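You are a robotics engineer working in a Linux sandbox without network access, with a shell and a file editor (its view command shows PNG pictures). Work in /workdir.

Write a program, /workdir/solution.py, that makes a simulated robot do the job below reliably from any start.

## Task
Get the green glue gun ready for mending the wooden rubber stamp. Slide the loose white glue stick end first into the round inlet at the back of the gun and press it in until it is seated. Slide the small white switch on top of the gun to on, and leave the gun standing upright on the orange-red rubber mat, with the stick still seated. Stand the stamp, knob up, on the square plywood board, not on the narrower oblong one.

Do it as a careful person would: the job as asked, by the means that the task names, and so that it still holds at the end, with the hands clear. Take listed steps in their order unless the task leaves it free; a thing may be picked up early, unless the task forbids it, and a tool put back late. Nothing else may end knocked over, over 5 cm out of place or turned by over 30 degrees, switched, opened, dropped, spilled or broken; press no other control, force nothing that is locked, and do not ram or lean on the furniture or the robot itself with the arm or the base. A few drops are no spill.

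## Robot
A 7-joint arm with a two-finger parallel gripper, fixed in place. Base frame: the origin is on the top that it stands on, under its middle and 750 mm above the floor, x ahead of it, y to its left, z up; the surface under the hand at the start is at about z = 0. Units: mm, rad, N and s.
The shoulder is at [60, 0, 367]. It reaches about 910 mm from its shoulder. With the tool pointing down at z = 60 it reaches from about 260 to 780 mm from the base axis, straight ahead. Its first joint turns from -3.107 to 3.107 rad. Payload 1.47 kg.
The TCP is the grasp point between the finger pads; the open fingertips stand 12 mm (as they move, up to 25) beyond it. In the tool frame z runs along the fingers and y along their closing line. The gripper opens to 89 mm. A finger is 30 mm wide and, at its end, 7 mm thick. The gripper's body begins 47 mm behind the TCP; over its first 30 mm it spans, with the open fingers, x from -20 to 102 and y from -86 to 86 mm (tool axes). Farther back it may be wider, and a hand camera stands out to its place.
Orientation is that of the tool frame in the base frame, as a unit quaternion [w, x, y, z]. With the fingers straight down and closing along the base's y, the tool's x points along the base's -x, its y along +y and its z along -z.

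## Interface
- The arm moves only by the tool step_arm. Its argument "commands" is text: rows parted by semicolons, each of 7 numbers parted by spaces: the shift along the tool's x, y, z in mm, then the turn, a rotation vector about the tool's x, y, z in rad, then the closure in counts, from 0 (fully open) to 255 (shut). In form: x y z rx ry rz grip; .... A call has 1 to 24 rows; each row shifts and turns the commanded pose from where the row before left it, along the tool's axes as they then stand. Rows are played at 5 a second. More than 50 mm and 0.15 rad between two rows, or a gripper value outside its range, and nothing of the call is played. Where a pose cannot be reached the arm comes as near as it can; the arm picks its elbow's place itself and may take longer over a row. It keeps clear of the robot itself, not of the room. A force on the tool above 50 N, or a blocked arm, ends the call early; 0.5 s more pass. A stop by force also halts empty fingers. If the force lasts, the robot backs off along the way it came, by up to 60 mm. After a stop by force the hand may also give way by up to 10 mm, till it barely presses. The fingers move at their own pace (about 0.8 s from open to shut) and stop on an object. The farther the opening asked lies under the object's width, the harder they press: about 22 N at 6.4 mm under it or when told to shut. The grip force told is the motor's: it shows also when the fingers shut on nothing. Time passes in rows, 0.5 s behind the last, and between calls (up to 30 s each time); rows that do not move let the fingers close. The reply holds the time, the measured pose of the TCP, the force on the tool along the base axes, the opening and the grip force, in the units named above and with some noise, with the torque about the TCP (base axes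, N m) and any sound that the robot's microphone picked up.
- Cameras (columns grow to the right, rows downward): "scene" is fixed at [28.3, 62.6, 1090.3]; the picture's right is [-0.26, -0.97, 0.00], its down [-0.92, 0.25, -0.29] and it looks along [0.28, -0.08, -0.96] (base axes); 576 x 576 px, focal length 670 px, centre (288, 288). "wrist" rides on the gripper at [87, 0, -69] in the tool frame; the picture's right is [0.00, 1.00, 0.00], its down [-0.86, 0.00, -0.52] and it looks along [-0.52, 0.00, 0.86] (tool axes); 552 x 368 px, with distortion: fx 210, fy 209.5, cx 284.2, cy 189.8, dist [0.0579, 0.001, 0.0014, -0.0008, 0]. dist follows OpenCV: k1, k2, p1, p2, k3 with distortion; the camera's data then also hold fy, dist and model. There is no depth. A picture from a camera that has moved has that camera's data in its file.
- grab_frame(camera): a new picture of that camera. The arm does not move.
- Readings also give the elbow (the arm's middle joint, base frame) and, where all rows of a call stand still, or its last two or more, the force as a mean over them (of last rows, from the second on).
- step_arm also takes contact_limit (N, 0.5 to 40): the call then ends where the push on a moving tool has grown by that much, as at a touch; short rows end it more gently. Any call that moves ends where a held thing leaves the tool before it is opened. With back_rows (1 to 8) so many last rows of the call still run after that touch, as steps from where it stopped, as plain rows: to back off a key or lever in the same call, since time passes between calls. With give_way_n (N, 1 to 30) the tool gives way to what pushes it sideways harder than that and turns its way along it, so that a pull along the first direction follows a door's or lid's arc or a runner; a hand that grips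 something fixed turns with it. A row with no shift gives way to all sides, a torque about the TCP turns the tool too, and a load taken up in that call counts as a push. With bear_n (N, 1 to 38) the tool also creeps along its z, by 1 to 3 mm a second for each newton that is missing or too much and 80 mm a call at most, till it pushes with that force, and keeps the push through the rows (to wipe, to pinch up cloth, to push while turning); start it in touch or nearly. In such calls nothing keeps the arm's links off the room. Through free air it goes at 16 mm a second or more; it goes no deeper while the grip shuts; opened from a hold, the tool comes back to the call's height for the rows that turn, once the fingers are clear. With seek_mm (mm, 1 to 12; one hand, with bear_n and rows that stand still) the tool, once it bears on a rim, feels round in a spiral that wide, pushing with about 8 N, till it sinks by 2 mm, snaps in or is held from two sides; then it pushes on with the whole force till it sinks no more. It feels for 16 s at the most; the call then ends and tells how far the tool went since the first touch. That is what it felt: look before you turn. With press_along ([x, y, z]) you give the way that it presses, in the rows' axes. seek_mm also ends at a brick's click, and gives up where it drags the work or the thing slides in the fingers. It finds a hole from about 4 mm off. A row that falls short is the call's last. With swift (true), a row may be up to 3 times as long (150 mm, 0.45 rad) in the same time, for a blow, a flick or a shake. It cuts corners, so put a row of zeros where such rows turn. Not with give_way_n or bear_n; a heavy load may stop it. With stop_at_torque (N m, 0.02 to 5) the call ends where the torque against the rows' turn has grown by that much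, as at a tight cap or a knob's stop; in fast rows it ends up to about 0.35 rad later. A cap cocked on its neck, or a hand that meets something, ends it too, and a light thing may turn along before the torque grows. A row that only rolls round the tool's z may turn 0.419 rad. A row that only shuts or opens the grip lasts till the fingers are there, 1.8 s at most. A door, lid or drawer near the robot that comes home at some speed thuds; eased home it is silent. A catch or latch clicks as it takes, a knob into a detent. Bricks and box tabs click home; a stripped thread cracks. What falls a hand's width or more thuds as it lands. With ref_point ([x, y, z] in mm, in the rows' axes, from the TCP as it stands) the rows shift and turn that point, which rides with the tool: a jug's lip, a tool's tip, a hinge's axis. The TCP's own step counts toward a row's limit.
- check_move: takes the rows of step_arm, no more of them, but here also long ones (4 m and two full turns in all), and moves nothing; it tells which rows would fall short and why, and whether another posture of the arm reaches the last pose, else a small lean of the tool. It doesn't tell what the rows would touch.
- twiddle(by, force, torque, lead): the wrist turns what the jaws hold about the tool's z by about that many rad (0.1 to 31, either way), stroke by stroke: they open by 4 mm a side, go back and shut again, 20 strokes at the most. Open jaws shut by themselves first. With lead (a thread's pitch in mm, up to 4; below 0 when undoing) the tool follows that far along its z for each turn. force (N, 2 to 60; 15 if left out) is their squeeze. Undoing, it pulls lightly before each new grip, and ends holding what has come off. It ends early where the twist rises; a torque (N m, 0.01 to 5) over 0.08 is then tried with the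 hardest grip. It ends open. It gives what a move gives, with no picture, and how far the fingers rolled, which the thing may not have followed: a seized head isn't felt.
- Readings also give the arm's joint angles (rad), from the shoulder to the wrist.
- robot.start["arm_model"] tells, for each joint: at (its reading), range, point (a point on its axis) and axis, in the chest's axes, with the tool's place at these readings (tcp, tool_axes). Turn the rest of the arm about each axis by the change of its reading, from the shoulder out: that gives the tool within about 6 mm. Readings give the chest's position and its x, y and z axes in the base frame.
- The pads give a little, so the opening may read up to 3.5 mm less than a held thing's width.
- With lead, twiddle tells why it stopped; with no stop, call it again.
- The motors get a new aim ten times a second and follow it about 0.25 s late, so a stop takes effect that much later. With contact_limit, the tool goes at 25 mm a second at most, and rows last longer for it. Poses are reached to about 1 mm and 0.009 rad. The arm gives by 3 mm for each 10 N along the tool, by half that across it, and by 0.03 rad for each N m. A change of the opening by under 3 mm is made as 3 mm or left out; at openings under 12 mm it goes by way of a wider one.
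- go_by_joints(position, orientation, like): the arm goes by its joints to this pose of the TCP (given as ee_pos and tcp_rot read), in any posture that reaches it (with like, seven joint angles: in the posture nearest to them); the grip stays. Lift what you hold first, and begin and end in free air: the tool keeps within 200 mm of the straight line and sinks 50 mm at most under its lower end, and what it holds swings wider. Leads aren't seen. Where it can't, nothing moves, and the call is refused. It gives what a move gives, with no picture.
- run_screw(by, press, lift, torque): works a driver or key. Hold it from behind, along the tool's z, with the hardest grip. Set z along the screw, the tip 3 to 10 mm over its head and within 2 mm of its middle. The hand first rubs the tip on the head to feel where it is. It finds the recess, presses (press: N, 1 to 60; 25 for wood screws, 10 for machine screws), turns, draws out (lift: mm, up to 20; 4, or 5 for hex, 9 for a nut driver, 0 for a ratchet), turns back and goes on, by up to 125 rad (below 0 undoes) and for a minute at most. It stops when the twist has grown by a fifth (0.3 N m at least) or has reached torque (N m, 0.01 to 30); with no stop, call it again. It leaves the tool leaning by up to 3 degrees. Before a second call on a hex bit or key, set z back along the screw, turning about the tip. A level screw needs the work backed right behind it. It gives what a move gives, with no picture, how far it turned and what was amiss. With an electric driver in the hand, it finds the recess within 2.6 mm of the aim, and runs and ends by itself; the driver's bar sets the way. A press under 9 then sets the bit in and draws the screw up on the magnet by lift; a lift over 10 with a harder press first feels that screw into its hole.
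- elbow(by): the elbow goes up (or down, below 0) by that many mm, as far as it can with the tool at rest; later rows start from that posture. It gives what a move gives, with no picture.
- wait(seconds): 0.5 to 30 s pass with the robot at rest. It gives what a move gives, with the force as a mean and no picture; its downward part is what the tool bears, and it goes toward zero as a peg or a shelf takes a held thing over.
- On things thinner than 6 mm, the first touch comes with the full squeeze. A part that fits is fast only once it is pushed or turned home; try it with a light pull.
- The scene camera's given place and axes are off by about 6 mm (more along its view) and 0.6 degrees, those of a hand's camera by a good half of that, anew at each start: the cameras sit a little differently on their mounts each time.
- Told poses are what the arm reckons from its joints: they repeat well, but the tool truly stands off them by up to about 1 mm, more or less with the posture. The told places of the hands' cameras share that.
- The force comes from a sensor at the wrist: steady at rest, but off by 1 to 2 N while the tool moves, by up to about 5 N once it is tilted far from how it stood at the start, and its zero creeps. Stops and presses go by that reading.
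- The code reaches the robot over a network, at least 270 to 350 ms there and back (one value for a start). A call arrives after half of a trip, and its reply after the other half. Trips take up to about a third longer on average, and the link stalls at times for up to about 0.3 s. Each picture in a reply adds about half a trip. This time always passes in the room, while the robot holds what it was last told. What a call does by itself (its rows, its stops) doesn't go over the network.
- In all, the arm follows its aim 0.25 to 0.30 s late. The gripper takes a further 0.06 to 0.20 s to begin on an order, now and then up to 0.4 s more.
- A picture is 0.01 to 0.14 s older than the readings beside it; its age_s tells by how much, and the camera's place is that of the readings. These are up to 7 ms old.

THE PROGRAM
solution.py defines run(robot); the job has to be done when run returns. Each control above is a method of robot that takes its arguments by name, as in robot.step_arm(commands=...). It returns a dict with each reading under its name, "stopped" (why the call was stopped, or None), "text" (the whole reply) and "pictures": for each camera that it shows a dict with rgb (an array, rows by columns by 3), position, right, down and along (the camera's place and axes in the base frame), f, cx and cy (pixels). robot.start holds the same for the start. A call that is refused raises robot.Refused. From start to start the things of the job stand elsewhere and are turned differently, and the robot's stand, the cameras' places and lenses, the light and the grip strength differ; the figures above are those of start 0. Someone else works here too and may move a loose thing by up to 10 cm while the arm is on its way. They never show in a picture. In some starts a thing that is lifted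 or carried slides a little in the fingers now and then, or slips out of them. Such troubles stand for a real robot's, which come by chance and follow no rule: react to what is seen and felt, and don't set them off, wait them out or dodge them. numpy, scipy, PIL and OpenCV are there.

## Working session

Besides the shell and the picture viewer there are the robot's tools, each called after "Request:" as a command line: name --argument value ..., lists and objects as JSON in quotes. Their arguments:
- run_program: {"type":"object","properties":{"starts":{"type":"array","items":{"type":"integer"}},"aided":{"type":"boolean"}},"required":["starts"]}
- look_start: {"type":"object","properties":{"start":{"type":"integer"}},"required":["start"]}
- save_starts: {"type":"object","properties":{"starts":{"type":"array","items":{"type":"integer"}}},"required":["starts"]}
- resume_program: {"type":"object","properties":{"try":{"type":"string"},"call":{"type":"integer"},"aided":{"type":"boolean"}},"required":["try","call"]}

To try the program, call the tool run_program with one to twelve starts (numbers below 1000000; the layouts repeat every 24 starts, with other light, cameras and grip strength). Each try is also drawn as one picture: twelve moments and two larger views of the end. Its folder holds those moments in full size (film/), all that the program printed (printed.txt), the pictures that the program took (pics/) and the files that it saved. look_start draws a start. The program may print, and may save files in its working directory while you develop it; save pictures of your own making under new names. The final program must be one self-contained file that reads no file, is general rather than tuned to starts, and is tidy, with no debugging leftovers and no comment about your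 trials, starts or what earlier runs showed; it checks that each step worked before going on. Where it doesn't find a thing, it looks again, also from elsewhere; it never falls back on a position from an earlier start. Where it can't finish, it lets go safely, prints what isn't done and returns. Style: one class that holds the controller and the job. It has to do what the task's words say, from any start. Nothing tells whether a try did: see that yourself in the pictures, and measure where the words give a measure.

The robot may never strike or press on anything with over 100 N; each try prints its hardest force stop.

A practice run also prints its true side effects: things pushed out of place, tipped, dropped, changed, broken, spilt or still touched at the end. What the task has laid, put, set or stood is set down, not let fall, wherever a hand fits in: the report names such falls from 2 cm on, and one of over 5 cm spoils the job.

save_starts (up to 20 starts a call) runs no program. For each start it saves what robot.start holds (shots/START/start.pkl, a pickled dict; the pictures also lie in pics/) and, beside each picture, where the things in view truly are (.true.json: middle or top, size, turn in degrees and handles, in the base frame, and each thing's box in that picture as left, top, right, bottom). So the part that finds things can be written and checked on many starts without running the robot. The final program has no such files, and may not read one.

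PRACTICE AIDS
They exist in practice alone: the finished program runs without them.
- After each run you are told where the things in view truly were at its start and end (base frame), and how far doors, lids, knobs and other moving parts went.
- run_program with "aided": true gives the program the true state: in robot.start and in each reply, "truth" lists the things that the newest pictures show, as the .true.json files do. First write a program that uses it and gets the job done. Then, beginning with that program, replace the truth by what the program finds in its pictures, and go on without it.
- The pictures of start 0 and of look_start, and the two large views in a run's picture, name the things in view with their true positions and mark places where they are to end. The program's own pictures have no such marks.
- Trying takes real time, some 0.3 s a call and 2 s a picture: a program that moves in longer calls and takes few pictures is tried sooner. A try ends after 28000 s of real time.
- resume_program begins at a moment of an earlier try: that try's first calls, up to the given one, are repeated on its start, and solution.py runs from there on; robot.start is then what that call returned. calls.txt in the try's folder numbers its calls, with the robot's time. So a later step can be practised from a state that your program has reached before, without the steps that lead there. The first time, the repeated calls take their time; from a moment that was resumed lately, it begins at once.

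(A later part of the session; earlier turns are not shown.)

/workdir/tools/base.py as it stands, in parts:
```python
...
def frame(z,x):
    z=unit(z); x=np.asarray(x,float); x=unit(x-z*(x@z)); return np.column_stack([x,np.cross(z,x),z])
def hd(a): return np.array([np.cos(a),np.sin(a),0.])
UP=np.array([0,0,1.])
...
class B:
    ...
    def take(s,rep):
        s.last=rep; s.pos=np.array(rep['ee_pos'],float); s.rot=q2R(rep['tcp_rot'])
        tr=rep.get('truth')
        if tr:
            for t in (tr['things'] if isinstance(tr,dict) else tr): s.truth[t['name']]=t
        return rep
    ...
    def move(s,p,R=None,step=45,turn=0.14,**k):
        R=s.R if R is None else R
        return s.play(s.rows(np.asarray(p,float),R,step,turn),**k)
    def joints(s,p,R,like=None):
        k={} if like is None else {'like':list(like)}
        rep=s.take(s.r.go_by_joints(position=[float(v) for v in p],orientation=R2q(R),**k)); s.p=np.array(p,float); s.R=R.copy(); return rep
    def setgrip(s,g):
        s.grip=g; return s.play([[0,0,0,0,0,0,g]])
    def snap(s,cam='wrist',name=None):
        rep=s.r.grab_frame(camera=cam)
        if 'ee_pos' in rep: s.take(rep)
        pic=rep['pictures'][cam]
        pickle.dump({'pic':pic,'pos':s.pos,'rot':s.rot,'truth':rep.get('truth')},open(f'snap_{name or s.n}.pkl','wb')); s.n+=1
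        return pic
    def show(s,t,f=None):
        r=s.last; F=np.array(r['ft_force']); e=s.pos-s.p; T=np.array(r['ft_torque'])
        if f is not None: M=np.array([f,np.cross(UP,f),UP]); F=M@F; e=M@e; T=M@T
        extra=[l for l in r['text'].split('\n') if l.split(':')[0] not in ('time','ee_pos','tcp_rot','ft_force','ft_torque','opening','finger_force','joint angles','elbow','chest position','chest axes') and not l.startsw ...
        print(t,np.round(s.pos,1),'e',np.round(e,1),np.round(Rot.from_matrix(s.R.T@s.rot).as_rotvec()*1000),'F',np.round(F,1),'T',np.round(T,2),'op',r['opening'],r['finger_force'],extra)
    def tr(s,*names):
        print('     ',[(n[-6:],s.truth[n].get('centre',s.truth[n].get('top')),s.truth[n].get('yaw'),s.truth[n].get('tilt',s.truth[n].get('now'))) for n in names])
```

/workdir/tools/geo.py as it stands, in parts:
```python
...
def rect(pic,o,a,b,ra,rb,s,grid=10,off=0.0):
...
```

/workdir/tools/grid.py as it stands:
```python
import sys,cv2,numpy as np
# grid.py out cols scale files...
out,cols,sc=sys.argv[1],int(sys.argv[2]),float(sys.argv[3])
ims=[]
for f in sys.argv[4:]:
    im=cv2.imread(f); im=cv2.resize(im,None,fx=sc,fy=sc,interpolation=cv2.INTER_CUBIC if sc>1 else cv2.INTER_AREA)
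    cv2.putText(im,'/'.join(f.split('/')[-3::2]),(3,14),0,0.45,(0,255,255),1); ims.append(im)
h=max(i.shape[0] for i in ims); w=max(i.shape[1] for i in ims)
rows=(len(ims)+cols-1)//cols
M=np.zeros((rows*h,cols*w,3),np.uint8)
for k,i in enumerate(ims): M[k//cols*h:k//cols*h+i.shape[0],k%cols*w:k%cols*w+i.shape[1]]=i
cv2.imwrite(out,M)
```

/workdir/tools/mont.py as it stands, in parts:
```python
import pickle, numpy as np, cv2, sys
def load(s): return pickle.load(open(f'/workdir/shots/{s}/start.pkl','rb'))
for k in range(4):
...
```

Request:
run_program --starts '[10]' --aided true

```text
start 10: the program ran to its end; ended at 152 s after 128 calls; force stops 0; side effects: none; picture: runs/013_start10/film.png
truly, at the start (base frame, mm): hot melt stick middle [318.0, 78.0, 5.0], turned -135.0 degrees; glue gun inlet top [429.0, -96.0, 95.0], turned -76.0 degrees; glue gun switch middle [442.0, -130.0, 117.0], slid to 0.0 (shut 0.0, open 9.0); rubber stamp middle [187.0, 323.0, 38.0], turned 84.0 degrees; plywood coaster blank middle [436.0, 97.0, 3.0], turned 51.0 degrees; glue gun middle [422.0, -78.0, 56.0], turned 111.0 degrees; iron rest top [232.0, -204.0, 6.0], turned -134.0 degrees; dryer switch middle [647.0, 53.0, 58.0], slid to 0.0 (shut 0.0, open 9.0); glue drip tile middle [503.0, 8.0, 3.0], turned 49.0 degrees
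truly, at the end (base frame, mm): hot melt stick middle [433.0, -84.0, 94.0], turned -156.0 degrees; glue gun inlet top [414.0, -38.0, 95.0], turned -106.0 degrees; glue gun switch middle [425.0, -62.0, 117.0], slid to 9.0 (shut 0.0, open 9.0); rubber stamp middle [187.0, 323.0, 38.0], turned 84.0 degrees; plywood coaster blank middle [436.0, 97.0, 3.0], turned 51.0 degrees; glue gun middle [406.0, -21.0, 56.0], turned 114.0 degrees; iron rest top [232.0, -204.0, 6.0], turned -134.0 degrees; glue drip tile middle [503.0, 8.0, 3.0], turned 49.0 degrees; dryer switch middle [647.0, 53.0, 58.0], slid to 0.0 (shut 0.0, open 9.0); silicone iron rest middle [232.0, -204.0, 3.0], turned -134.0 degrees; craft dryer middle [665.0, 71.0, 27.0], turned 45.0 degrees; flat paste brush middle [547.0, 301.0, 87.0], turned 45.0 degrees; brush pot middle [566.0, 283.0, 40.0], turned 45.0 degrees
truly, parts that move: glue gun switch slides from 0 (shut) to 9 (open) mm: 0 at the start, 0 to 9 on the way, 9 at the end; dryer switch slides from 0 (shut) to 9 (open) mm: 0 at the start, 0 to 0 on the way, 0 at the end
2.8 -1.1] 94.0
2 0 z rel 97.4 F [-1.1  0.  -0.5] gun moved [ 5.4 -0. ] 97.0
-2 0 z rel 93.4 F [-1.8 -0.1 -0.4] gun moved [ 3.2 -0.3] 93.0
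2.5 0 z rel 97.3 F [-1.8  0.2 -0.4] gun moved [ 5. -1.] 97.0
-2.5 0 z rel 92.7 F [-1.8 -0.3 -0.6] gun moved [4.5 0.2] 93.0
3.2 0 z rel 98.6 F [-1.8  0.1 -0.3] gun moved [4.5 0.2] 99.0
-3.2 0 z rel 92.4 F [-1.8 -0.1 -0.2] gun moved [4.5 0.2] 92.0
0 1.5 z rel 95.2 F [-1.9  0.1 -0.5] gun moved [ 5.  -1.1] 95.0
0 -1.5 z rel 95.4 F [-1.8 -0.1 -0.5] gun moved [ 5.  -1.1] 95.0
0 2.5 z rel 95.3 F [-1.8  0.1 -0.1] gun moved [4.5 0.2] 95.0
0 -2.5 z rel 95.1 F [-1.5 -0.2 -0.6] gun moved [ 5. -1.] 95.0
sw [438.  -95.9 138.5] e [ 3.5  0.4 -0. ] [0. 0. 0.] F [-0.1  0.3 -0.2] T [-0.04 -0.02  0.02] op 0.0 22.8 []
      [('ue gun', [407.0, -27.0, 56.0], 114.0, 0), ('switch', [430.0, -77.0, 117.0], None, 0.4)]
sw [437.3 -93.6 138.6] e [3.9 0.1 0.1] [-1. -2. -1.] F [-1.5 -0.1 -0.3] T [-0.01 -0.03  0.01] op 0.0 21.6 []
      [('ue gun', [407.0, -27.0, 56.0], 114.0, 0), ('switch', [429.0, -75.0, 117.0], None, 2.4)]
sw [436.5 -92.1 138.5] e [ 3.6  0.2 -0. ] [ 1. -3. -1.] F [-1.3 -0.1 -0.2] T [ 0.04 -0.01  0.02] op 0.0 22.6 []
      [('ue gun', [407.0, -27.0, 56.0], 114.0, 0), ('switch', [428.0, -73.0, 117.0], None, 4.0)]
sw [436.  -90.7 138.6] e [3.  0.1 0.1] [ 1. -3. -1.] F [-1.6  0.2 -0.3] T [-0.03 -0.03  0.02] op 0.0 22.7 []
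      [('ue gun', [407.0, -26.0, 56.0], 114.0, 0), ('switch', [428.0, -71.0, 117.0], None, 5.6)]
sw [435.5 -88.5 138.5] e [ 3.3 -0.3 -0. ] [ 1. -3. -1.] F [-1.4  0.2 -0.4] T [-0.02 -0.02  0.02] op 0.0 22.4 []
      [('ue gun', [407.0, -26.0, 56.0], 114.0, 0), ('switch', [427.0, -69.0, 117.0], None, 7.6)]
sw [434.4 -86.4 138.6] e [ 3.6 -0.2  0.1] [-1. -2.  0.] F [-2.1 -0.2  0. ] T [-0.01 -0.05  0.02] op 0.0 21.7 []
      [('ue gun', [407.0, -26.0, 56.0], 114.0, 0), ('switch', [426.0, -67.0, 117.0], None, 9.0)]
sw [432.9 -84.5 138.7] e [4.  0.4 0.2] [ 1. -3. -1.] F [-1.2 -0.1 -0.3] T [-0.01 -0.01  0.01] op 0.0 22.3 []
      [('ue gun', [406.0, -23.0, 56.0], 114.0, 0), ('switch', [425.0, -65.0, 117.0], None, 9.0)]
sw [432.8 -83.4 138.8] e [3.  0.  0.3] [-1. -2. -1.] F [-2.  -0.5  0.1] T [ 0.01 -0.06  0.01] op 0.0 22.0 []
      [('ue gun', [406.0, -22.0, 56.0], 114.0, 0), ('switch', [425.0, -64.0, 117.0], None, 9.0)]
sw [431.7 -80.7 138.6] e [ 3.9 -0.   0.1] [ 1. -3. -1.] F [-1.5 -0.2 -0.1] T [-0.02 -0.04  0.01] op 0.0 22.0 []
      [('ue gun', [405.0, -20.0, 56.0], 114.0, 0), ('switch', [424.0, -62.0, 117.0], None, 9.0)]
```

```bash
cd /workdir; R=$(ls -d runs/* | tail -1); cut -c1-200 $R/printed.txt | head -15
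```

```text
0 0 z rel 94.8 F [-0.4 -0.1 -0.2] gun moved [0. 0.] 95.0
1 0 z rel 95.7 F [-0.4 -0.3 -0.2] gun moved [0. 0.] 96.0
-1 0 z rel 93.8 F [-0.3  0.  -0.2] gun moved [0. 0.] 94.0
1.5 0 z rel 96.6 F [-1.1  0.1 -1.3] gun moved [0. 0.] 97.0
-1.5 0 z rel 93.9 F [-2.3 -0.5 -0.1] gun moved [ 2.8 -1.1] 94.0
2 0 z rel 97.4 F [-1.1  0.  -0.5] gun moved [ 5.4 -0. ] 97.0
-2 0 z rel 93.4 F [-1.8 -0.1 -0.4] gun moved [ 3.2 -0.3] 93.0
2.5 0 z rel 97.3 F [-1.8  0.2 -0.4] gun moved [ 5. -1.] 97.0
-2.5 0 z rel 92.7 F [-1.8 -0.3 -0.6] gun moved [4.5 0.2] 93.0
3.2 0 z rel 98.6 F [-1.8  0.1 -0.3] gun moved [4.5 0.2] 99.0
-3.2 0 z rel 92.4 F [-1.8 -0.1 -0.2] gun moved [4.5 0.2] 92.0
0 1.5 z rel 95.2 F [-1.9  0.1 -0.5] gun moved [ 5.  -1.1] 95.0
0 -1.5 z rel 95.4 F [-1.8 -0.1 -0.5] gun moved [ 5.  -1.1] 95.0
0 2.5 z rel 95.3 F [-1.8  0.1 -0.1] gun moved [4.5 0.2] 95.0
0 -2.5 z rel 95.1 F [-1.5 -0.2 -0.6] gun moved [ 5. -1.] 95.0
```

```bash
cd /workdir
cat > tools/exp4.py <<'E'
def run(robot):
    b=B(robot)
    g=b.truth['glue gun']; f=hd(np.radians(g['yaw'])); c=np.array(g['centre']); l=np.cross(UP,f)
    m=b.truth['iron rest']; mc=np.array(m['top']); md=hd(np.radians(m['yaw']+90))
    R=frame(-UP,f); gp=c-20*f
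    b.joints([*gp[:2],220],R); b.setgrip(80); b.snap()
    b.move([*gp[:2],102]); b.take(robot.wait(seconds=0.5)); b.show('before',f); b.snap()
    b.setgrip(255); b.show('grip',f); b.snap()
    b.move(b.p+25*UP,step=10); b.take(robot.wait(seconds=0.5)); b.show('lift',f); b.snap(); b.tr('glue gun')
    if md@f<0: md=-md
    R1=frame(-UP,md); p1=mc-20*md; p1[2]=127; p0=b.p.copy()
    for t in (0.33,0.66,1):
        Rt=R@Rot.from_rotvec(t*Rot.from_matrix(R.T@R1).as_rotvec()).as_matrix()
        b.move(p0+(p1-p0)*t,Rt,step=15,turn=0.08); b.take(robot.wait(seconds=0.5)); b.show('carry',Rt[:,0]); b.snap(); b.tr('glue gun')
    b.move(b.p-25*UP,step=2,contact_limit=3); b.show('down',md); b.setgrip(80); b.move(b.p+100*UP); b.snap(); b.tr('glue gun')
    b.move(b.p+100*UP); b.snap('scene')
    if 0:
        pass
    s=b.truth['rubber stamp']; sc=np.array(s['centre'])
    if np.hypot(sc[0]-60,sc[1])>300:
      for k,a in enumerate((0,90)):
        d=hd(np.radians(s['yaw']+a)); 
        if d@sc>0: d=-d
        R=frame(-UP+0.3*d,-d); p=sc-d*60; p[2]=105
        b.joints([*p[:2],250],R); b.move(p); b.snap(name=f'stamp{k}'); b.move([*p[:2],250])
E
cat tools/base.py tools/exp4.py > solution.py
```

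```text
(no output)
```

Request:
run_program --starts '[0,5,23]' --aided true

```text
start 0: the program ran to its end; ended at 49 s after 34 calls; force stops 0; side effects: glue gun is still touched; picture: runs/014_start0/film.png
truly, at the start (base frame, mm): hot melt stick middle [318.0, 78.0, 5.0], turned -135.0 degrees; glue gun inlet top [472.0, -164.0, 95.0], turned 120.0 degrees; glue gun switch middle [507.0, -173.0, 117.0], slid to 0.0 (shut 0.0, open 9.0); rubber stamp middle [154.0, 327.0, 38.0], turned 56.0 degrees; plywood coaster blank middle [479.0, 204.0, 3.0], turned 72.0 degrees; glue gun middle [454.0, -159.0, 56.0], turned 165.0 degrees; iron rest top [187.0, -189.0, 6.0], turned 43.0 degrees; glue drip tile middle [503.0, 8.0, 3.0], turned 49.0 degrees; dryer switch middle [647.0, 53.0, 58.0], slid to 0.0 (shut 0.0, open 9.0); craft dryer middle [665.0, 71.0, 27.0], turned 45.0 degrees; flat paste brush middle [547.0, 301.0, 87.0], turned 45.0 degrees
truly, at the end (base frame, mm): hot melt stick middle [318.0, 78.0, 5.0], turned -135.0 degrees; glue gun inlet top [204.0, -199.0, 101.0], turned -37.0 degrees; glue gun switch middle [231.0, -224.0, 123.0], slid to 0.0 (shut 0.0, open 9.0); rubber stamp middle [154.0, 327.0, 38.0], turned 56.0 degrees; plywood coaster blank middle [479.0, 204.0, 3.0], turned 72.0 degrees; glue gun middle [190.0, -187.0, 62.0], turned 138.0 degrees; ribbon reel middle [-57.0, 240.0, 8.0], turned 5.0 degrees; blank gift card middle [332.0, 403.0, 0.0], its own corners [[324.0, 329.0, 0.0], [400.0, 431.0, 0.0], [340.0, 477.0, 0.0], [263.0, 375.0, 0.0]], 100% lying open; ribbon reel middle [-134.0, 191.0, 8.0], turned 45.0 degrees; scrap bowl middle [354.0, 566.0, 26.0], turned 45.0 degrees; plywood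 offcut middle [470.0, 399.0, 2.0], turned 131.0 degrees
truly, parts that move: glue gun switch slides from 0 (shut) to 9 (open) mm: 0 at the start, 0 to 0 on the way, 0 at the end; dryer switch slides from 0 (shut) to 9 (open) mm: 0 at the start, 0 to 0 on the way, 0 at the end
before [ 473.1 -164.3  101.9] e [ 0.2  0.2 -0.1] [-2.  2.  3.] F [ 0.1 -0.2  0.2] T [0.05 0.01 0.  ] op 60.9 0.0 ['mean force: [0.08, 0.26, 0.19]']
grip [ 473.2 -164.1  102. ] e [ 0.1 -0.   0. ] [-2.  2.  3.] F [-0.5 -0.7  0.4] T [ 0.08 -0.06  0.02] op 34.4 22.1 ['mean force: [0.36, 0.39, 0.32]']
lift [ 473.4 -164.4  127.2] e [-0.1  0.2  0.2] [-2.  2.  3.] F [-0.3 -0.2 -2.6] T [ 0.06 -0.03 -0.02] op 34.4 21.7 ['mean force: [0.21, 0.0, -2.48]']
      [('ue gun', [454.0, -160.0, 82.0], 165.0, 0)]
carry [ 383.4 -176.8  126.8] e [ 0.1 -0.4 -0.2] [-2.  2. -0.] F [-0.6 -0.1 -2.6] T [-0.01  0.12  0.02] op 34.4 21.5 ['mean force: [0.65, -0.18, -2.52]']
      [('ue gun', [365.0, -170.0, 81.0], 155.0, 0)]
carry [ 293.2 -190.   126.8] e [ 0.2 -0.1 -0.2] [-2.  1.  2.] F [-0.9 -0.6 -2.4] T [0.02 0.04 0.04] op 34.4 22.0 ['mean force: [0.99, -0.09, -2.38]']
      [('ue gun', [276.0, -179.0, 80.0], 144.0, 0)]
carry [ 201.1 -203.   127.5] e [ 0.1 -0.8  0.5] [5. 2. 2.] F [-0.3 -0.5 -2. ] T [-0.01  0.05  0.05] op 34.0 21.7 ['mean force: [0.42, 0.11, -2.1]']
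      [('ue gun', [188.0, -188.0, 79.0], 133.0, 4)]
STOP stopped in row 10: the force on the tool changed by as much as was asked; the commanded po
down [ 200.7 -204.   113.1] e [0. 0. 0.] [0. 0. 0.] F [ 0.  -0.3 -2.1] T [-0.03  0.1   0.04] op 34.0 21.9 []
      [('ue gun', [190.0, -186.0, 63.0], 137.0, 0)]

start 5: the program ran to its end; ended at 35 s after 26 calls; force stops 0; side effects: iron rest was pushed out of place; picture: runs/014_start5/film.png
truly, at the start (base frame, mm): hot melt stick middle [177.0, -205.0, 5.0], turned -135.0 degrees; glue gun inlet top [242.0, -386.0, 95.0], turned 137.0 degrees; glue gun switch middle [215.0, -411.0, 117.0], slid to 0.0 (shut 0.0, open 9.0); rubber stamp middle [235.0, 20.0, 38.0], turned 129.0 degrees; plywood coaster blank middle [268.0, -81.0, 3.0], turned -146.0 degrees; glue gun middle [256.0, -373.0, 56.0], turned 42.0 degrees; iron rest top [54.0, -330.0, 6.0], turned -22.0 degrees; silicone iron rest middle [54.0, -330.0, 3.0], turned -22.0 degrees; glue drip tile middle [362.0, -274.0, 3.0], turned 49.0 degrees
truly, at the end (base frame, mm): hot melt stick middle [177.0, -205.0, 5.0], turned -135.0 degrees; glue gun inlet top [108.0, -342.0, 97.0], turned -15.0 degrees; glue gun switch middle [103.0, -378.0, 118.0], slid to 0.0 (shut 0.0, open 9.0); rubber stamp middle [235.0, 20.0, 38.0], turned 129.0 degrees; plywood coaster blank middle [268.0, -81.0, 3.0], turned -146.0 degrees; glue gun middle [108.0, -323.0, 59.0], turned 78.0 degrees; iron rest top [-7.0, -308.0, 6.0], turned -34.0 degrees; silicone iron rest middle [-7.0, -308.0, 3.0], turned -34.0 degrees
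truly, parts that move: glue gun switch slides from 0 (shut) to 9 (open) mm: 0 at the start, 0 to 0 on the way, 0 at the end; dryer switch slides from 0 (shut) to 9 (open) mm: 0 at the start, 0 to 0 on the way, 0 at the end
before [ 240.8 -386.3  102.1] e [-0.2  0.3  0.1] [ 1. -2.  1.] F [-0.2  0.1  0.4] T [ 0.   -0.04 -0.01] op 60.9 0.0 ['mean force: [-0.07, -0.03, 0.27]']
grip [ 241.  -386.5  102.2] e [-0.2  0.   0.2] [ 1. -2.  1.] F [-0.1 -0.   0.6] T [ 0.01  0.   -0.04] op 34.5 22.5 ['mean force: [0.08, -0.14, 0.45]']
lift [ 241.5 -386.   126.8] e [ 0.5  0.  -0.2] [0. 0. 1.] F [-0.3 -0.  -2.6] T [-0.04 -0.09  0.01] op 34.5 22.8 ['mean force: [-0.11, -0.04, -2.65]']
      [('ue gun', [256.0, -373.0, 81.0], 42.0, 0)]
carry [ 177.6 -374.9  128.4] e [-0.3 -1.2  1.4] [-13.  -6.  -6.] F [ 0.6 -3.4 -0.5] T [-0.4   0.05  0.18] op 34.5 22.8 ['mean force: [2.96, -1.77, -0.51]']
      [('ue gun', [202.0, -352.0, 87.0], 53.0, 22)]
carry [ 113.6 -362.1  128.7] e [-0.1 -1.1  1.7] [-12.   0.  -1.] F [ 0.7 -3.9  0. ] T [-0.44  0.13  0.16] op 34.5 22.7 ['mean force: [3.6, -1.6, 0.05]']
      [('ue gun', [135.0, -336.0, 87.0], 62.0, 22)]
carry [  47.4 -348.9  128.5] e [ 0.  -1.   1.5] [-13.  -2.   0.] F [-0.  -4.4  1. ] T [-0.48  0.14  0.14] op 34.5 23.1 ['mean force: [4.02, -1.64, 1.19]']
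      [('ue gun', [65.0, -321.0, 87.0], 71.0, 22)]
STOP stopped in row 3: the force on the tool changed by as much as was asked; the commanded pos
down [  47.  -348.5  128.9] e [0. 0. 0.] [0. 0. 0.] F [ 0.2 -1.9  0. ] T [-0.23  0.06  0.09] op 34.5 23.1 []
      [('ue gun', [108.0, -323.0, 59.0], 78.0, 6)]

start 23: the program ran to its end; ended at 36 s after 26 calls; force stops 0; side effects: glue gun was let fall 3 cm into its place; picture: runs/014_start23/film.png
truly, at the start (base frame, mm): hot melt stick middle [283.0, 42.0, 5.0], turned -135.0 degrees; glue gun inlet top [439.0, -196.0, 95.0], turned 111.0 degrees; glue gun switch middle [426.0, -162.0, 117.0], slid to 0.0 (shut 0.0, open 9.0); rubber stamp middle [218.0, 24.0, 38.0], turned 53.0 degrees; plywood coaster blank middle [373.0, 105.0, 3.0], turned -79.0 degrees; glue gun middle [446.0, -214.0, 56.0], turned -70.0 degrees; iron rest top [160.0, -272.0, 6.0], turned 36.0 degrees; flat paste brush middle [512.0, 266.0, 87.0], turned 45.0 degrees; glue pump middle [662.0, 299.0, 166.0], slid to -0.0 (shut 0.0, open 13.0)
truly, at the end (base frame, mm): hot melt stick middle [283.0, 42.0, 5.0], turned -135.0 degrees; glue gun inlet top [248.0, -276.0, 98.0], turned 60.0 degrees; glue gun switch middle [219.0, -254.0, 119.0], slid to 0.0 (shut 0.0, open 9.0); rubber stamp middle [218.0, 24.0, 38.0], turned 53.0 degrees; plywood coaster blank middle [373.0, 105.0, 3.0], turned -79.0 degrees; glue gun middle [262.0, -290.0, 59.0], turned -33.0 degrees; iron rest top [90.0, -303.0, 6.0], turned 49.0 degrees; silicone iron rest middle [90.0, -303.0, 3.0], turned 49.0 degrees
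truly, parts that move: glue gun switch slides from 0 (shut) to 9 (open) mm: 0 at the start, 0 to 0 on the way, 0 at the end; glue pump slides from 0 (shut) to 13 (open) mm: -0 at the start, -0 to -0 on the way, -0 at the end; dryer switch slides from 0 (shut) to 9 (open) mm: 0 at the start, 0 to 0 on the way, 0 at the end; glue gun trigger slides from 0 (shut) to 13 (open) mm: -0 at the start, -0 to -0 on the way, -0 at the end
before [ 438.9 -195.4  102.1] e [ 0.1 -0.3  0.1] [ 2. -1. -4.] F [-0.2  0.2 -0.3] T [-0.03 -0.02  0.  ] op 60.8 0.3 ['mean force: [0.25, 0.07, -0.37]']
grip [ 439.1 -195.4  102.1] e [ 0.2 -0.1  0.1] [ 2. -1. -4.] F [-0.1  0.4 -0.2] T [-0.05 -0.01  0.  ] op 34.4 23.7 ['mean force: [0.37, 0.09, -0.24]']
lift [ 439.1 -195.2  126.5] e [-0.  -0.1 -0.5] [ 1.  2. -4.] F [ 0.5  0.2 -2.5] T [-0.03 -0.02  0.  ] op 34.4 23.4 ['mean force: [0.26, -0.33, -2.44]']
      [('ue gun', [446.0, -213.0, 81.0], -70.0, 0)]
carry [ 343.1 -215.1  127.6] e [-0.1 -0.   0.6] [7. 3. 4.] F [ 1.7  1.9 -0.6] T [ 0.12 -0.14 -0.03] op 34.4 24.1 ['mean force: [2.44, -0.91, -0.39]']
      [('ue gun', [358.0, -244.0, 86.0], -65.0, 20)]
carry [ 249.6 -236.2  130.4] e [2.1 1.6 3.4] [17.  6. -2.] F [3.4 3.9 4.6] T [ 0.42 -0.07 -0.08] op 33.9 23.7 ['mean force: [5.09, -0.98, 4.63]']
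      [('ue gun', [273.0, -265.0, 93.0], -62.0, 29)]
carry [ 150.8 -256.   130.4] e [1.6 2.  3.4] [15.  3.  4.] F [2.6 4.6 7.2] T [ 0.66 -0.05 -0.11] op 33.9 23.6 ['mean force: [5.38, 0.72, 7.23]']
      [('ue gun', [177.0, -282.0, 93.0], -57.0, 29)]
STOP stopped in row 2: the force on the tool changed by as much as was asked; the commanded pos
down [ 150.3 -255.4  131.7] e [0. 0. 0.] [0. 0. 0.] F [1.9 3.6 1.6] T [ 0.32 -0.12 -0.05] op 33.9 24.3 []
      [('ue gun', [262.0, -290.0, 59.0], -33.0, 7)]
```

```bash
cd /workdir; A=runs/014_start5/pics; B=runs/014_start23/pics; python3 tools/grid.py tmp/a.png 3 1 $(ls $A/*wrist.png | sed -n '5,6p;8p') $(ls $B/*wrist.png | sed -n '5,6p;8p'); python3 tools/grid.py tmp/b.png 4 0.7 $(ls runs/014_start5/film/* | sed -n '5,8p') $(ls runs/014_start23/film/* | sed -n '5,8p')
```

```text
(no output)
```

View /workdir/tmp/a.png

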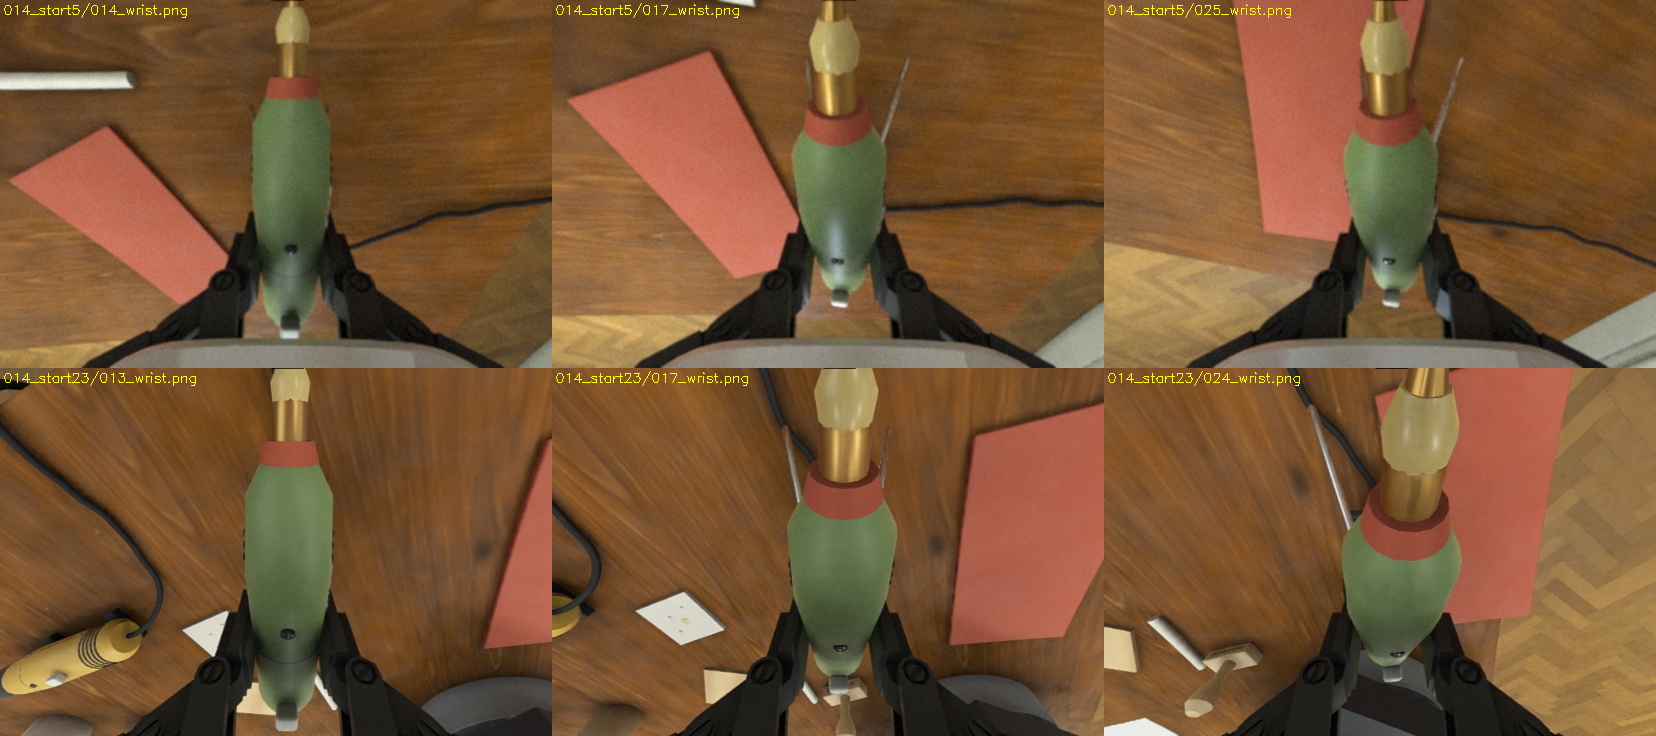

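View /workdir/tmp/b.png

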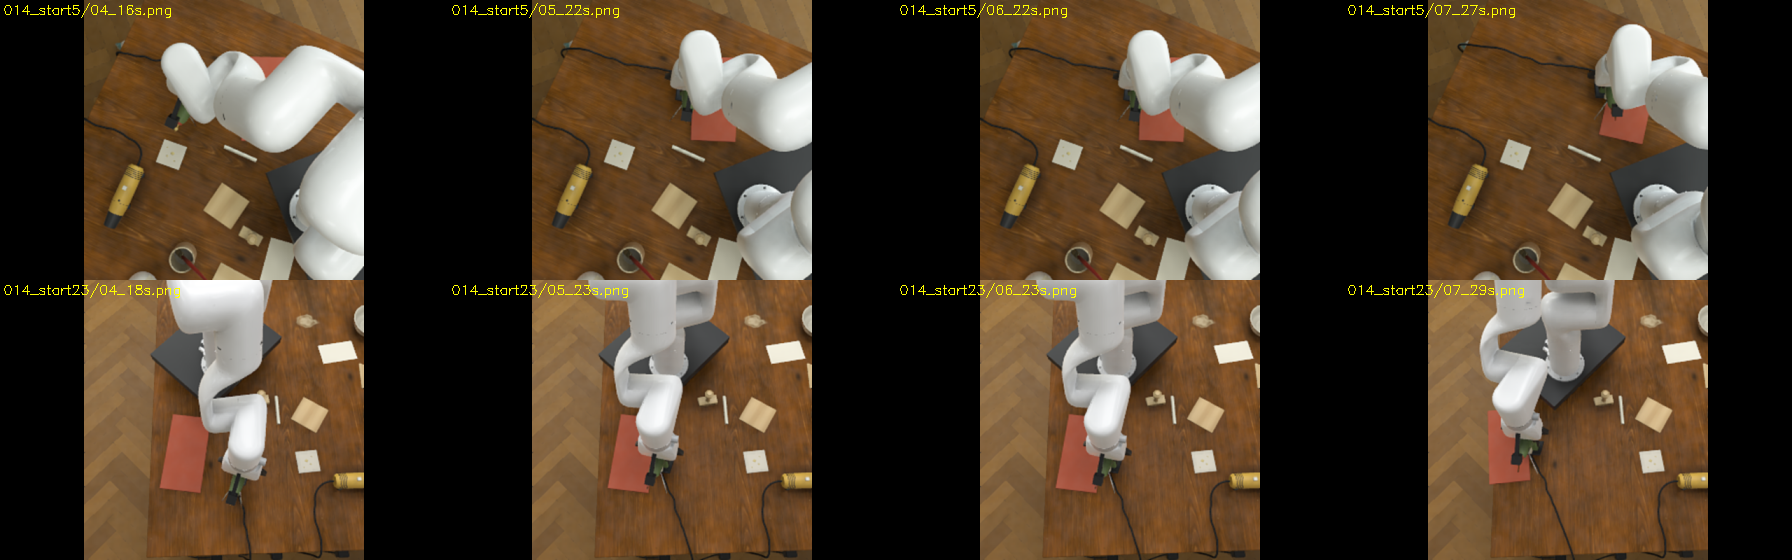

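```bash
cd /workdir
cat > tools/exp4.py <<'E'
def run(robot):
    b=B(robot)
    def gun():
        g=b.truth['glue gun']; f=hd(np.radians(g['yaw'])); return np.array(g['centre']),f,np.cross(UP,f)
    def T(n=5):
        return np.mean([np.r_[(r:=robot.wait(seconds=0.5))['ft_force'],r['ft_torque']] for i in range(n)],0)
    c,f,l=gun(); b.joints([*c[:2],220],frame(-UP,f)); b.snap()
    for x,depth,pitch in [(-45,17,0),(-45,2,0),(-45,32,0),(-20,17,0),(0,17,0),(20,17,0),(-42,22,0.75),(-42,22,-0.75)]:
        c,f,l=gun(); R=Rot.from_rotvec(l*pitch).as_matrix()@frame(-UP,f)
        ax=c+x*f; ax[2]=95; p=ax-R[:,2]*(25-depth-2)
        b.setgrip(80); b.move(p-R[:,2]*60,R); b.move(p); b.setgrip(255); op=b.last['opening']; t0=T(3)
        b.move(p+UP*15,step=10); t1=T(); b.snap(); tilt=b.truth['glue gun']['tilt']
        out=[]
        b.move(p-UP*0.5,step=5)
        for k in range(1,5):
            Q=Rot.from_rotvec(l*0.04*k).as_matrix()
            b.move(ax+Q@(p-ax)-UP*0.5,Q@R,turn=0.02); t=T(2)-t0; out.append((round(t[2],1),round((t[3:]+np.cross(p-ax,t[:3])/1000)@l,2)))
        d=t1-t0
        print(x,depth,pitch,'op',op,b.last['finger_force'],'w',d[2].round(2),'Tl',(d[3:]@l).round(3),'tilt',tilt,[(float(a),float(c_)) for a,c_ in out])
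        b.setgrip(80); b.move(b.p-b.R[:,2]*60); b.move([*c[:2],200],frame(-UP,f)); b.snap()
E
cat tools/base.py tools/exp4.py > solution.py
```

```text
(no output)
```

Request:
run_program --starts '[0]' --aided true

```text
start 0: the program ran to its end; ended at 349 s after 250 calls; force stops 0; side effects: none; picture: runs/015_start0/film.png
truly, at the start (base frame, mm): hot melt stick middle [318.0, 78.0, 5.0], turned -135.0 degrees; glue gun inlet top [472.0, -164.0, 95.0], turned 120.0 degrees; glue gun switch middle [507.0, -173.0, 117.0], slid to 0.0 (shut 0.0, open 9.0); rubber stamp middle [154.0, 327.0, 38.0], turned 56.0 degrees; plywood coaster blank middle [479.0, 204.0, 3.0], turned 72.0 degrees; glue gun middle [454.0, -159.0, 56.0], turned 165.0 degrees; iron rest top [187.0, -189.0, 6.0], turned 43.0 degrees; glue drip tile middle [503.0, 8.0, 3.0], turned 49.0 degrees; dryer switch middle [647.0, 53.0, 58.0], slid to 0.0 (shut 0.0, open 9.0); craft dryer middle [665.0, 71.0, 27.0], turned 45.0 degrees; flat paste brush middle [547.0, 301.0, 87.0], turned 45.0 degrees
truly, at the end (base frame, mm): hot melt stick middle [318.0, 78.0, 5.0], turned -135.0 degrees; glue gun inlet top [512.0, -188.0, 95.0], turned -160.0 degrees; glue gun switch middle [546.0, -198.0, 117.0], slid to 0.0 (shut 0.0, open 9.0); rubber stamp middle [154.0, 327.0, 38.0], turned 56.0 degrees; plywood coaster blank middle [479.0, 204.0, 3.0], turned 72.0 degrees; glue gun middle [493.0, -183.0, 56.0], turned 163.0 degrees; iron rest top [187.0, -189.0, 6.0], turned 43.0 degrees; glue drip tile middle [503.0, 8.0, 3.0], turned 49.0 degrees; dryer switch middle [647.0, 53.0, 58.0], slid to 0.0 (shut 0.0, open 9.0); craft dryer middle [665.0, 71.0, 27.0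], turned 45.0 degrees; silicone iron rest middle [187.0, -189.0, 3.0], turned 43.0 degrees
truly, parts that move: glue gun switch slides from 0 (shut) to 9 (open) mm: 0 at the start, 0 to 0 on the way, 0 at the end; dryer switch slides from 0 (shut) to 9 (open) mm: 0 at the start, 0 to 0 on the way, 0 at the end
-45 17 0 op 30.0 22.0 w -3.01 Tl 0.027 tilt 0 [(2.1, -0.23), (0.2, -0.17), (0.2, -0.15), (-0.1, -0.2)]
-45 2 0 op 30.0 21.7 w -2.75 Tl 0.057 tilt 0 [(2.0, -0.42), (2.6, -0.36), (2.7, -0.36), (2.7, -0.33)]
-45 32 0 op 29.6 21.7 w -3.13 Tl 0.069 tilt 0 [(2.2, -0.42), (1.4, -0.4), (1.7, -0.31), (0.5, -0.35)]
-20 17 0 op 34.0 21.4 w -2.63 Tl -0.02 tilt 0 [(0.3, -0.05), (2.7, -0.15), (3.0, -0.04), (5.1, -0.1)]
0 17 0 op 35.3 21.6 w -3.42 Tl -0.1 tilt 0 [(-0.3, -0.2), (2.5, -0.13), (2.1, -0.16), (5.1, -0.17)]
20 17 0 op 35.3 21.7 w -3.23 Tl -0.104 tilt 0 [(-0.3, -0.04), (-0.1, -0.12), (0.0, -0.12), (-0.1, -0.09)]
-42 22 0.75 op 33.6 21.8 w -12.62 Tl 0.6 tilt 14 [(-1.4, 0.03), (2.6, -0.14), (6.5, -0.63), (9.1, -0.59)]
-42 22 -0.75 op 34.0 22.0 w -3.19 Tl 0.034 tilt 1 [(0.8, -0.03), (2.9, -0.06), (5.7, -0.11), (7.0, -0.15)]
```

```bash
cd /workdir
python3 - <<'E'
import sys,json; sys.path.insert(0,'tools')
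from geo import *
ims=[]
for s in range(24):
    T={}
    for c in ('scene','wrist'):
        for t in json.load(open(f'/workdir/shots/{s}/pics/000_{c}.true.json'))['things']: T[t['name']]=t
    o=np.array(T['hot melt stick']['centre'])*[1,1,0]; a=T['hot melt stick']['yaw']+90; a=-90 if a>200 else a
    u=np.array([np.cos(np.radians(a)),np.sin(np.radians(a)),0]); v=np.array([-u[1],u[0],0])
    def tf(n):
        if n not in T: return None
        t=T[n]; p=np.array(t.get('centre',t.get('top')))-o; return int(p@u),int(p@v),int((t['yaw']-a+180)%360-180)
    m=tf('iron rest'); m=m and (m[0],m[1],(m[2]+180)%180-90)
    print(s,a,'shoulder',int((np.array([60,0,0])-o)@u),int((np.array([60,0,0])-o)@v),'gun',tf('glue gun'),'mat',m,'tile',tf('glue drip tile'))
    if s in (1,5,6,11,12,16,17,19,21,23,7,14):
        pic=pickle.load(open(f'shots/{s}/start.pkl','rb'))['pictures']['scene']
        im=rect(pic,o,u,v,(-250,620),(-520,350),0.5,grid=100); cv2.putText(im,str(s),(380,40),0,1,(255,255,255),2); ims.append(im)
cv2.imwrite('tmp/a.png',np.vstack([np.hstack(ims[i:i+4]) for i in (0,4,8)]))
E
```

```text
0 -45.0 shoulder -127 -237 gun (263, -71, -150) mat (96, -281, -2) tile (180, 81, 94)
1 0.0 shoulder -160 -280 gun (182, -79, 162) mat (130, -316, -62) tile None
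2 -45.0 shoulder -127 -187 gun (190, -62, -114) mat (68, -310, -82) tile None
3 -90 shoulder -220 -220 gun (167, -114, 61) mat (0, -284, -82) tile (180, 81, 94)
4 -45.0 shoulder -127 -237 gun (264, -80, 64) mat None tile (180, 81, 94)
5 -45.0 shoulder -227 62 gun (174, -62, 87) mat (1, -175, -67) tile (179, 82, 94)
6 -45.0 shoulder -227 62 gun (230, -73, 92) mat (53, -321, -63) tile (179, 82, 94)
7 0.0 shoulder -210 120 gun (288, -136, -15) mat (-35, -248, -81) tile None
8 -45.0 shoulder -227 62 gun (225, -159, 174) mat (-18, -240, -49) tile (179, 82, 94)
9 0.0 shoulder -210 120 gun (121, -89, 163) mat (62, -294, -27) tile None
10 -45.0 shoulder -127 -237 gun (183, -36, 156) mat (138, -260, 1) tile (180, 81, 94)
11 0.0 shoulder -160 -280 gun (238, -78, 138) mat (236, -321, -35) tile None
12 0.0 shoulder -210 120 gun (152, -74, -138) mat (120, -258, -9) tile None
13 -45.0 shoulder -127 -137 gun (239, -79, -137) mat (74, -283, 4) tile None
14 0.0 shoulder -110 -280 gun (194, -63, 107) mat (203, -279, -22) tile (180, 82, 94)
15 0.0 shoulder -210 120 gun (39, -101, 154) mat (63, -294, 13) tile None
16 -45.0 shoulder -127 -237 gun (218, -36, 26) mat (108, -279, -27) tile None
17 0.0 shoulder -210 120 gun (83, -163, 170) mat (97, -331, -3) tile (180, 82, 94)
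18 -45.0 shoulder -127 -237 gun (166, -142, -11) mat (142, -303, -4) tile None
19 0.0 shoulder -110 -280 gun (250, -121, -19) mat (206, -326, -42) tile None
20 0.0 shoulder -210 120 gun (255, -108, 81) mat (-21, -222, -12) tile None
21 0.0 shoulder -210 120 gun (171, -87, 13) mat (94, -321, 27) tile None
22 -45.0 shoulder -178 -237 gun (102, -102, -153) mat (137, -318, -84) tile (179, 82, 94)
23 -45.0 shoulder -127 -187 gun (296, -65, -25) mat (135, -309, -9) tile None
```

View /workdir/tmp/a.png

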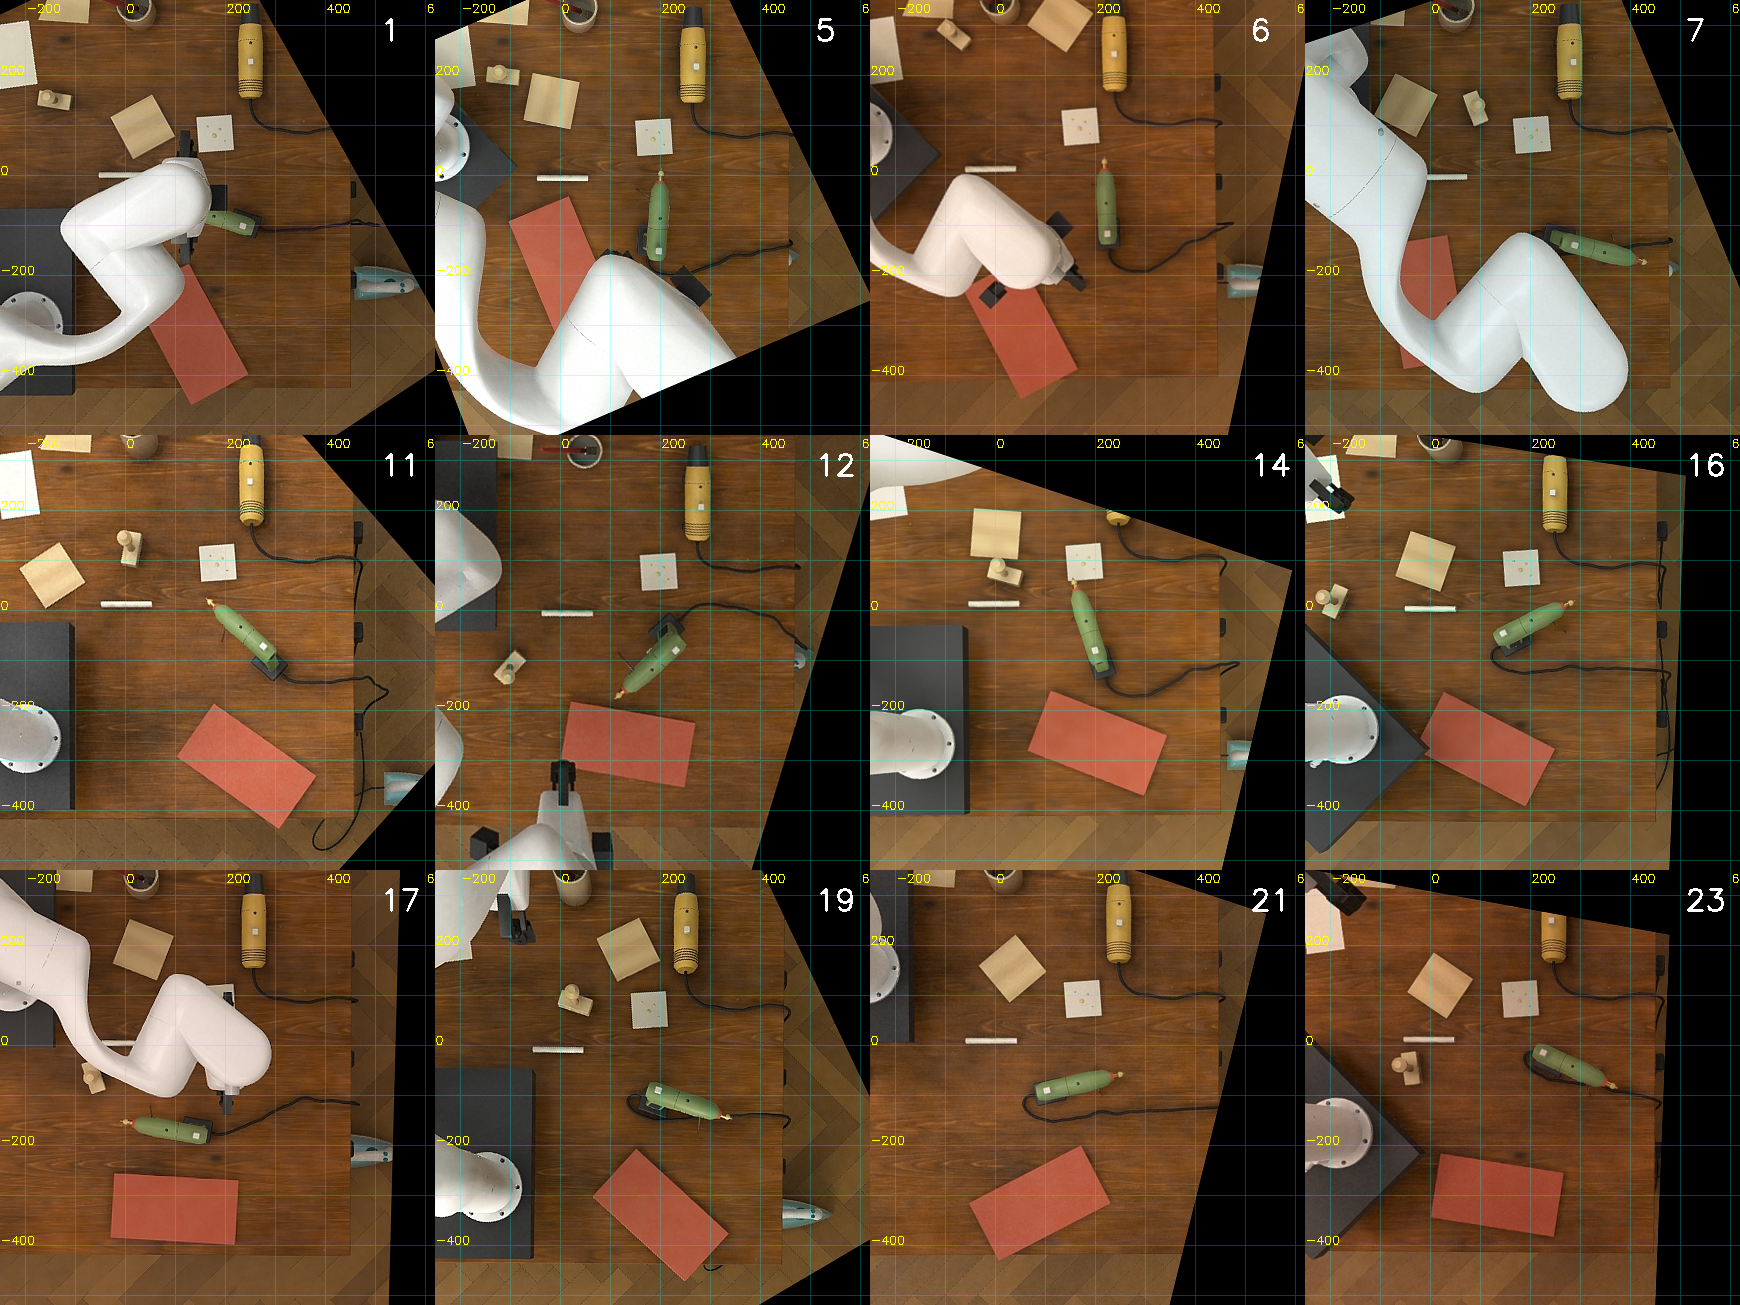

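```bash
cd /workdir
cat > tools/exp4.py <<'E'
def run(robot):
    b=B(robot)
    b.move(b.p+UP*5); b.snap('scene')
    st=b.truth['hot melt stick']; o=np.array(st['centre'])*[1,1,0]; u=hd(np.radians(st['yaw']+90)); v=np.cross(UP,u); A=o+445*u-120*v
    g=b.truth['glue gun']; f=hd(np.radians(g['yaw'])); c=np.array(g['centre']); l=np.cross(UP,f)
    m=b.truth['iron rest']; mc=np.array(m['top']); md=hd(np.radians(m['yaw']+90))
    if md@(A-mc)>0: md=-md
    R=frame(-UP,f); gp=c-42*f
    b.joints([*gp[:2],220],R); b.setgrip(80); b.snap()
    b.move([*gp[:2],88]); F0=np.array(robot.wait(seconds=0.5)['mean force'])
    b.setgrip(255); op=b.last['opening']
    b.move(b.p+35*UP,step=10)
    ang=np.arctan2(np.cross(f,md)[2],f@md); j7=b.last['joint angles'][6]
    print('op',op,'ang',np.degrees(ang).round(),b.last["joints allow a turn about the tool's z of"])
    p1=mc-18*md; p1[2]=123; p0=b.p.copy(); N=8
    for t in np.arange(N+1)/N:
        Rt=Rot.from_rotvec(UP*ang*t).as_matrix()@R
        if t: b.move(p0+(p1-p0)*t,Rt,step=12,turn=0.08)
        Fm=np.array(b.last['ft_force'])-F0
        F=np.array(robot.wait(seconds=0.5)['mean force'])-F0; b.snap(); ff=Rt[:,0]; M=np.array([ff,np.cross(UP,ff),UP])
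        print('d',int(np.linalg.norm((b.pos-46*ff-A)[:2])),np.round(M@Fm,1),np.round(M@F,1),'tilt',b.truth['glue gun']['tilt'],'e',np.linalg.norm(b.pos-b.p).round())
    b.move([*b.p[:2],94],step=4); b.setgrip(80); b.snap(); b.tr('glue gun'); b.move(b.p+100*UP); robot.wait(seconds=5); b.snap(); b.tr('glue gun')
    b.move(b.p+200*UP); b.snap()
E
cat tools/base.py tools/exp4.py > solution.py
```

```text
(no output)
```

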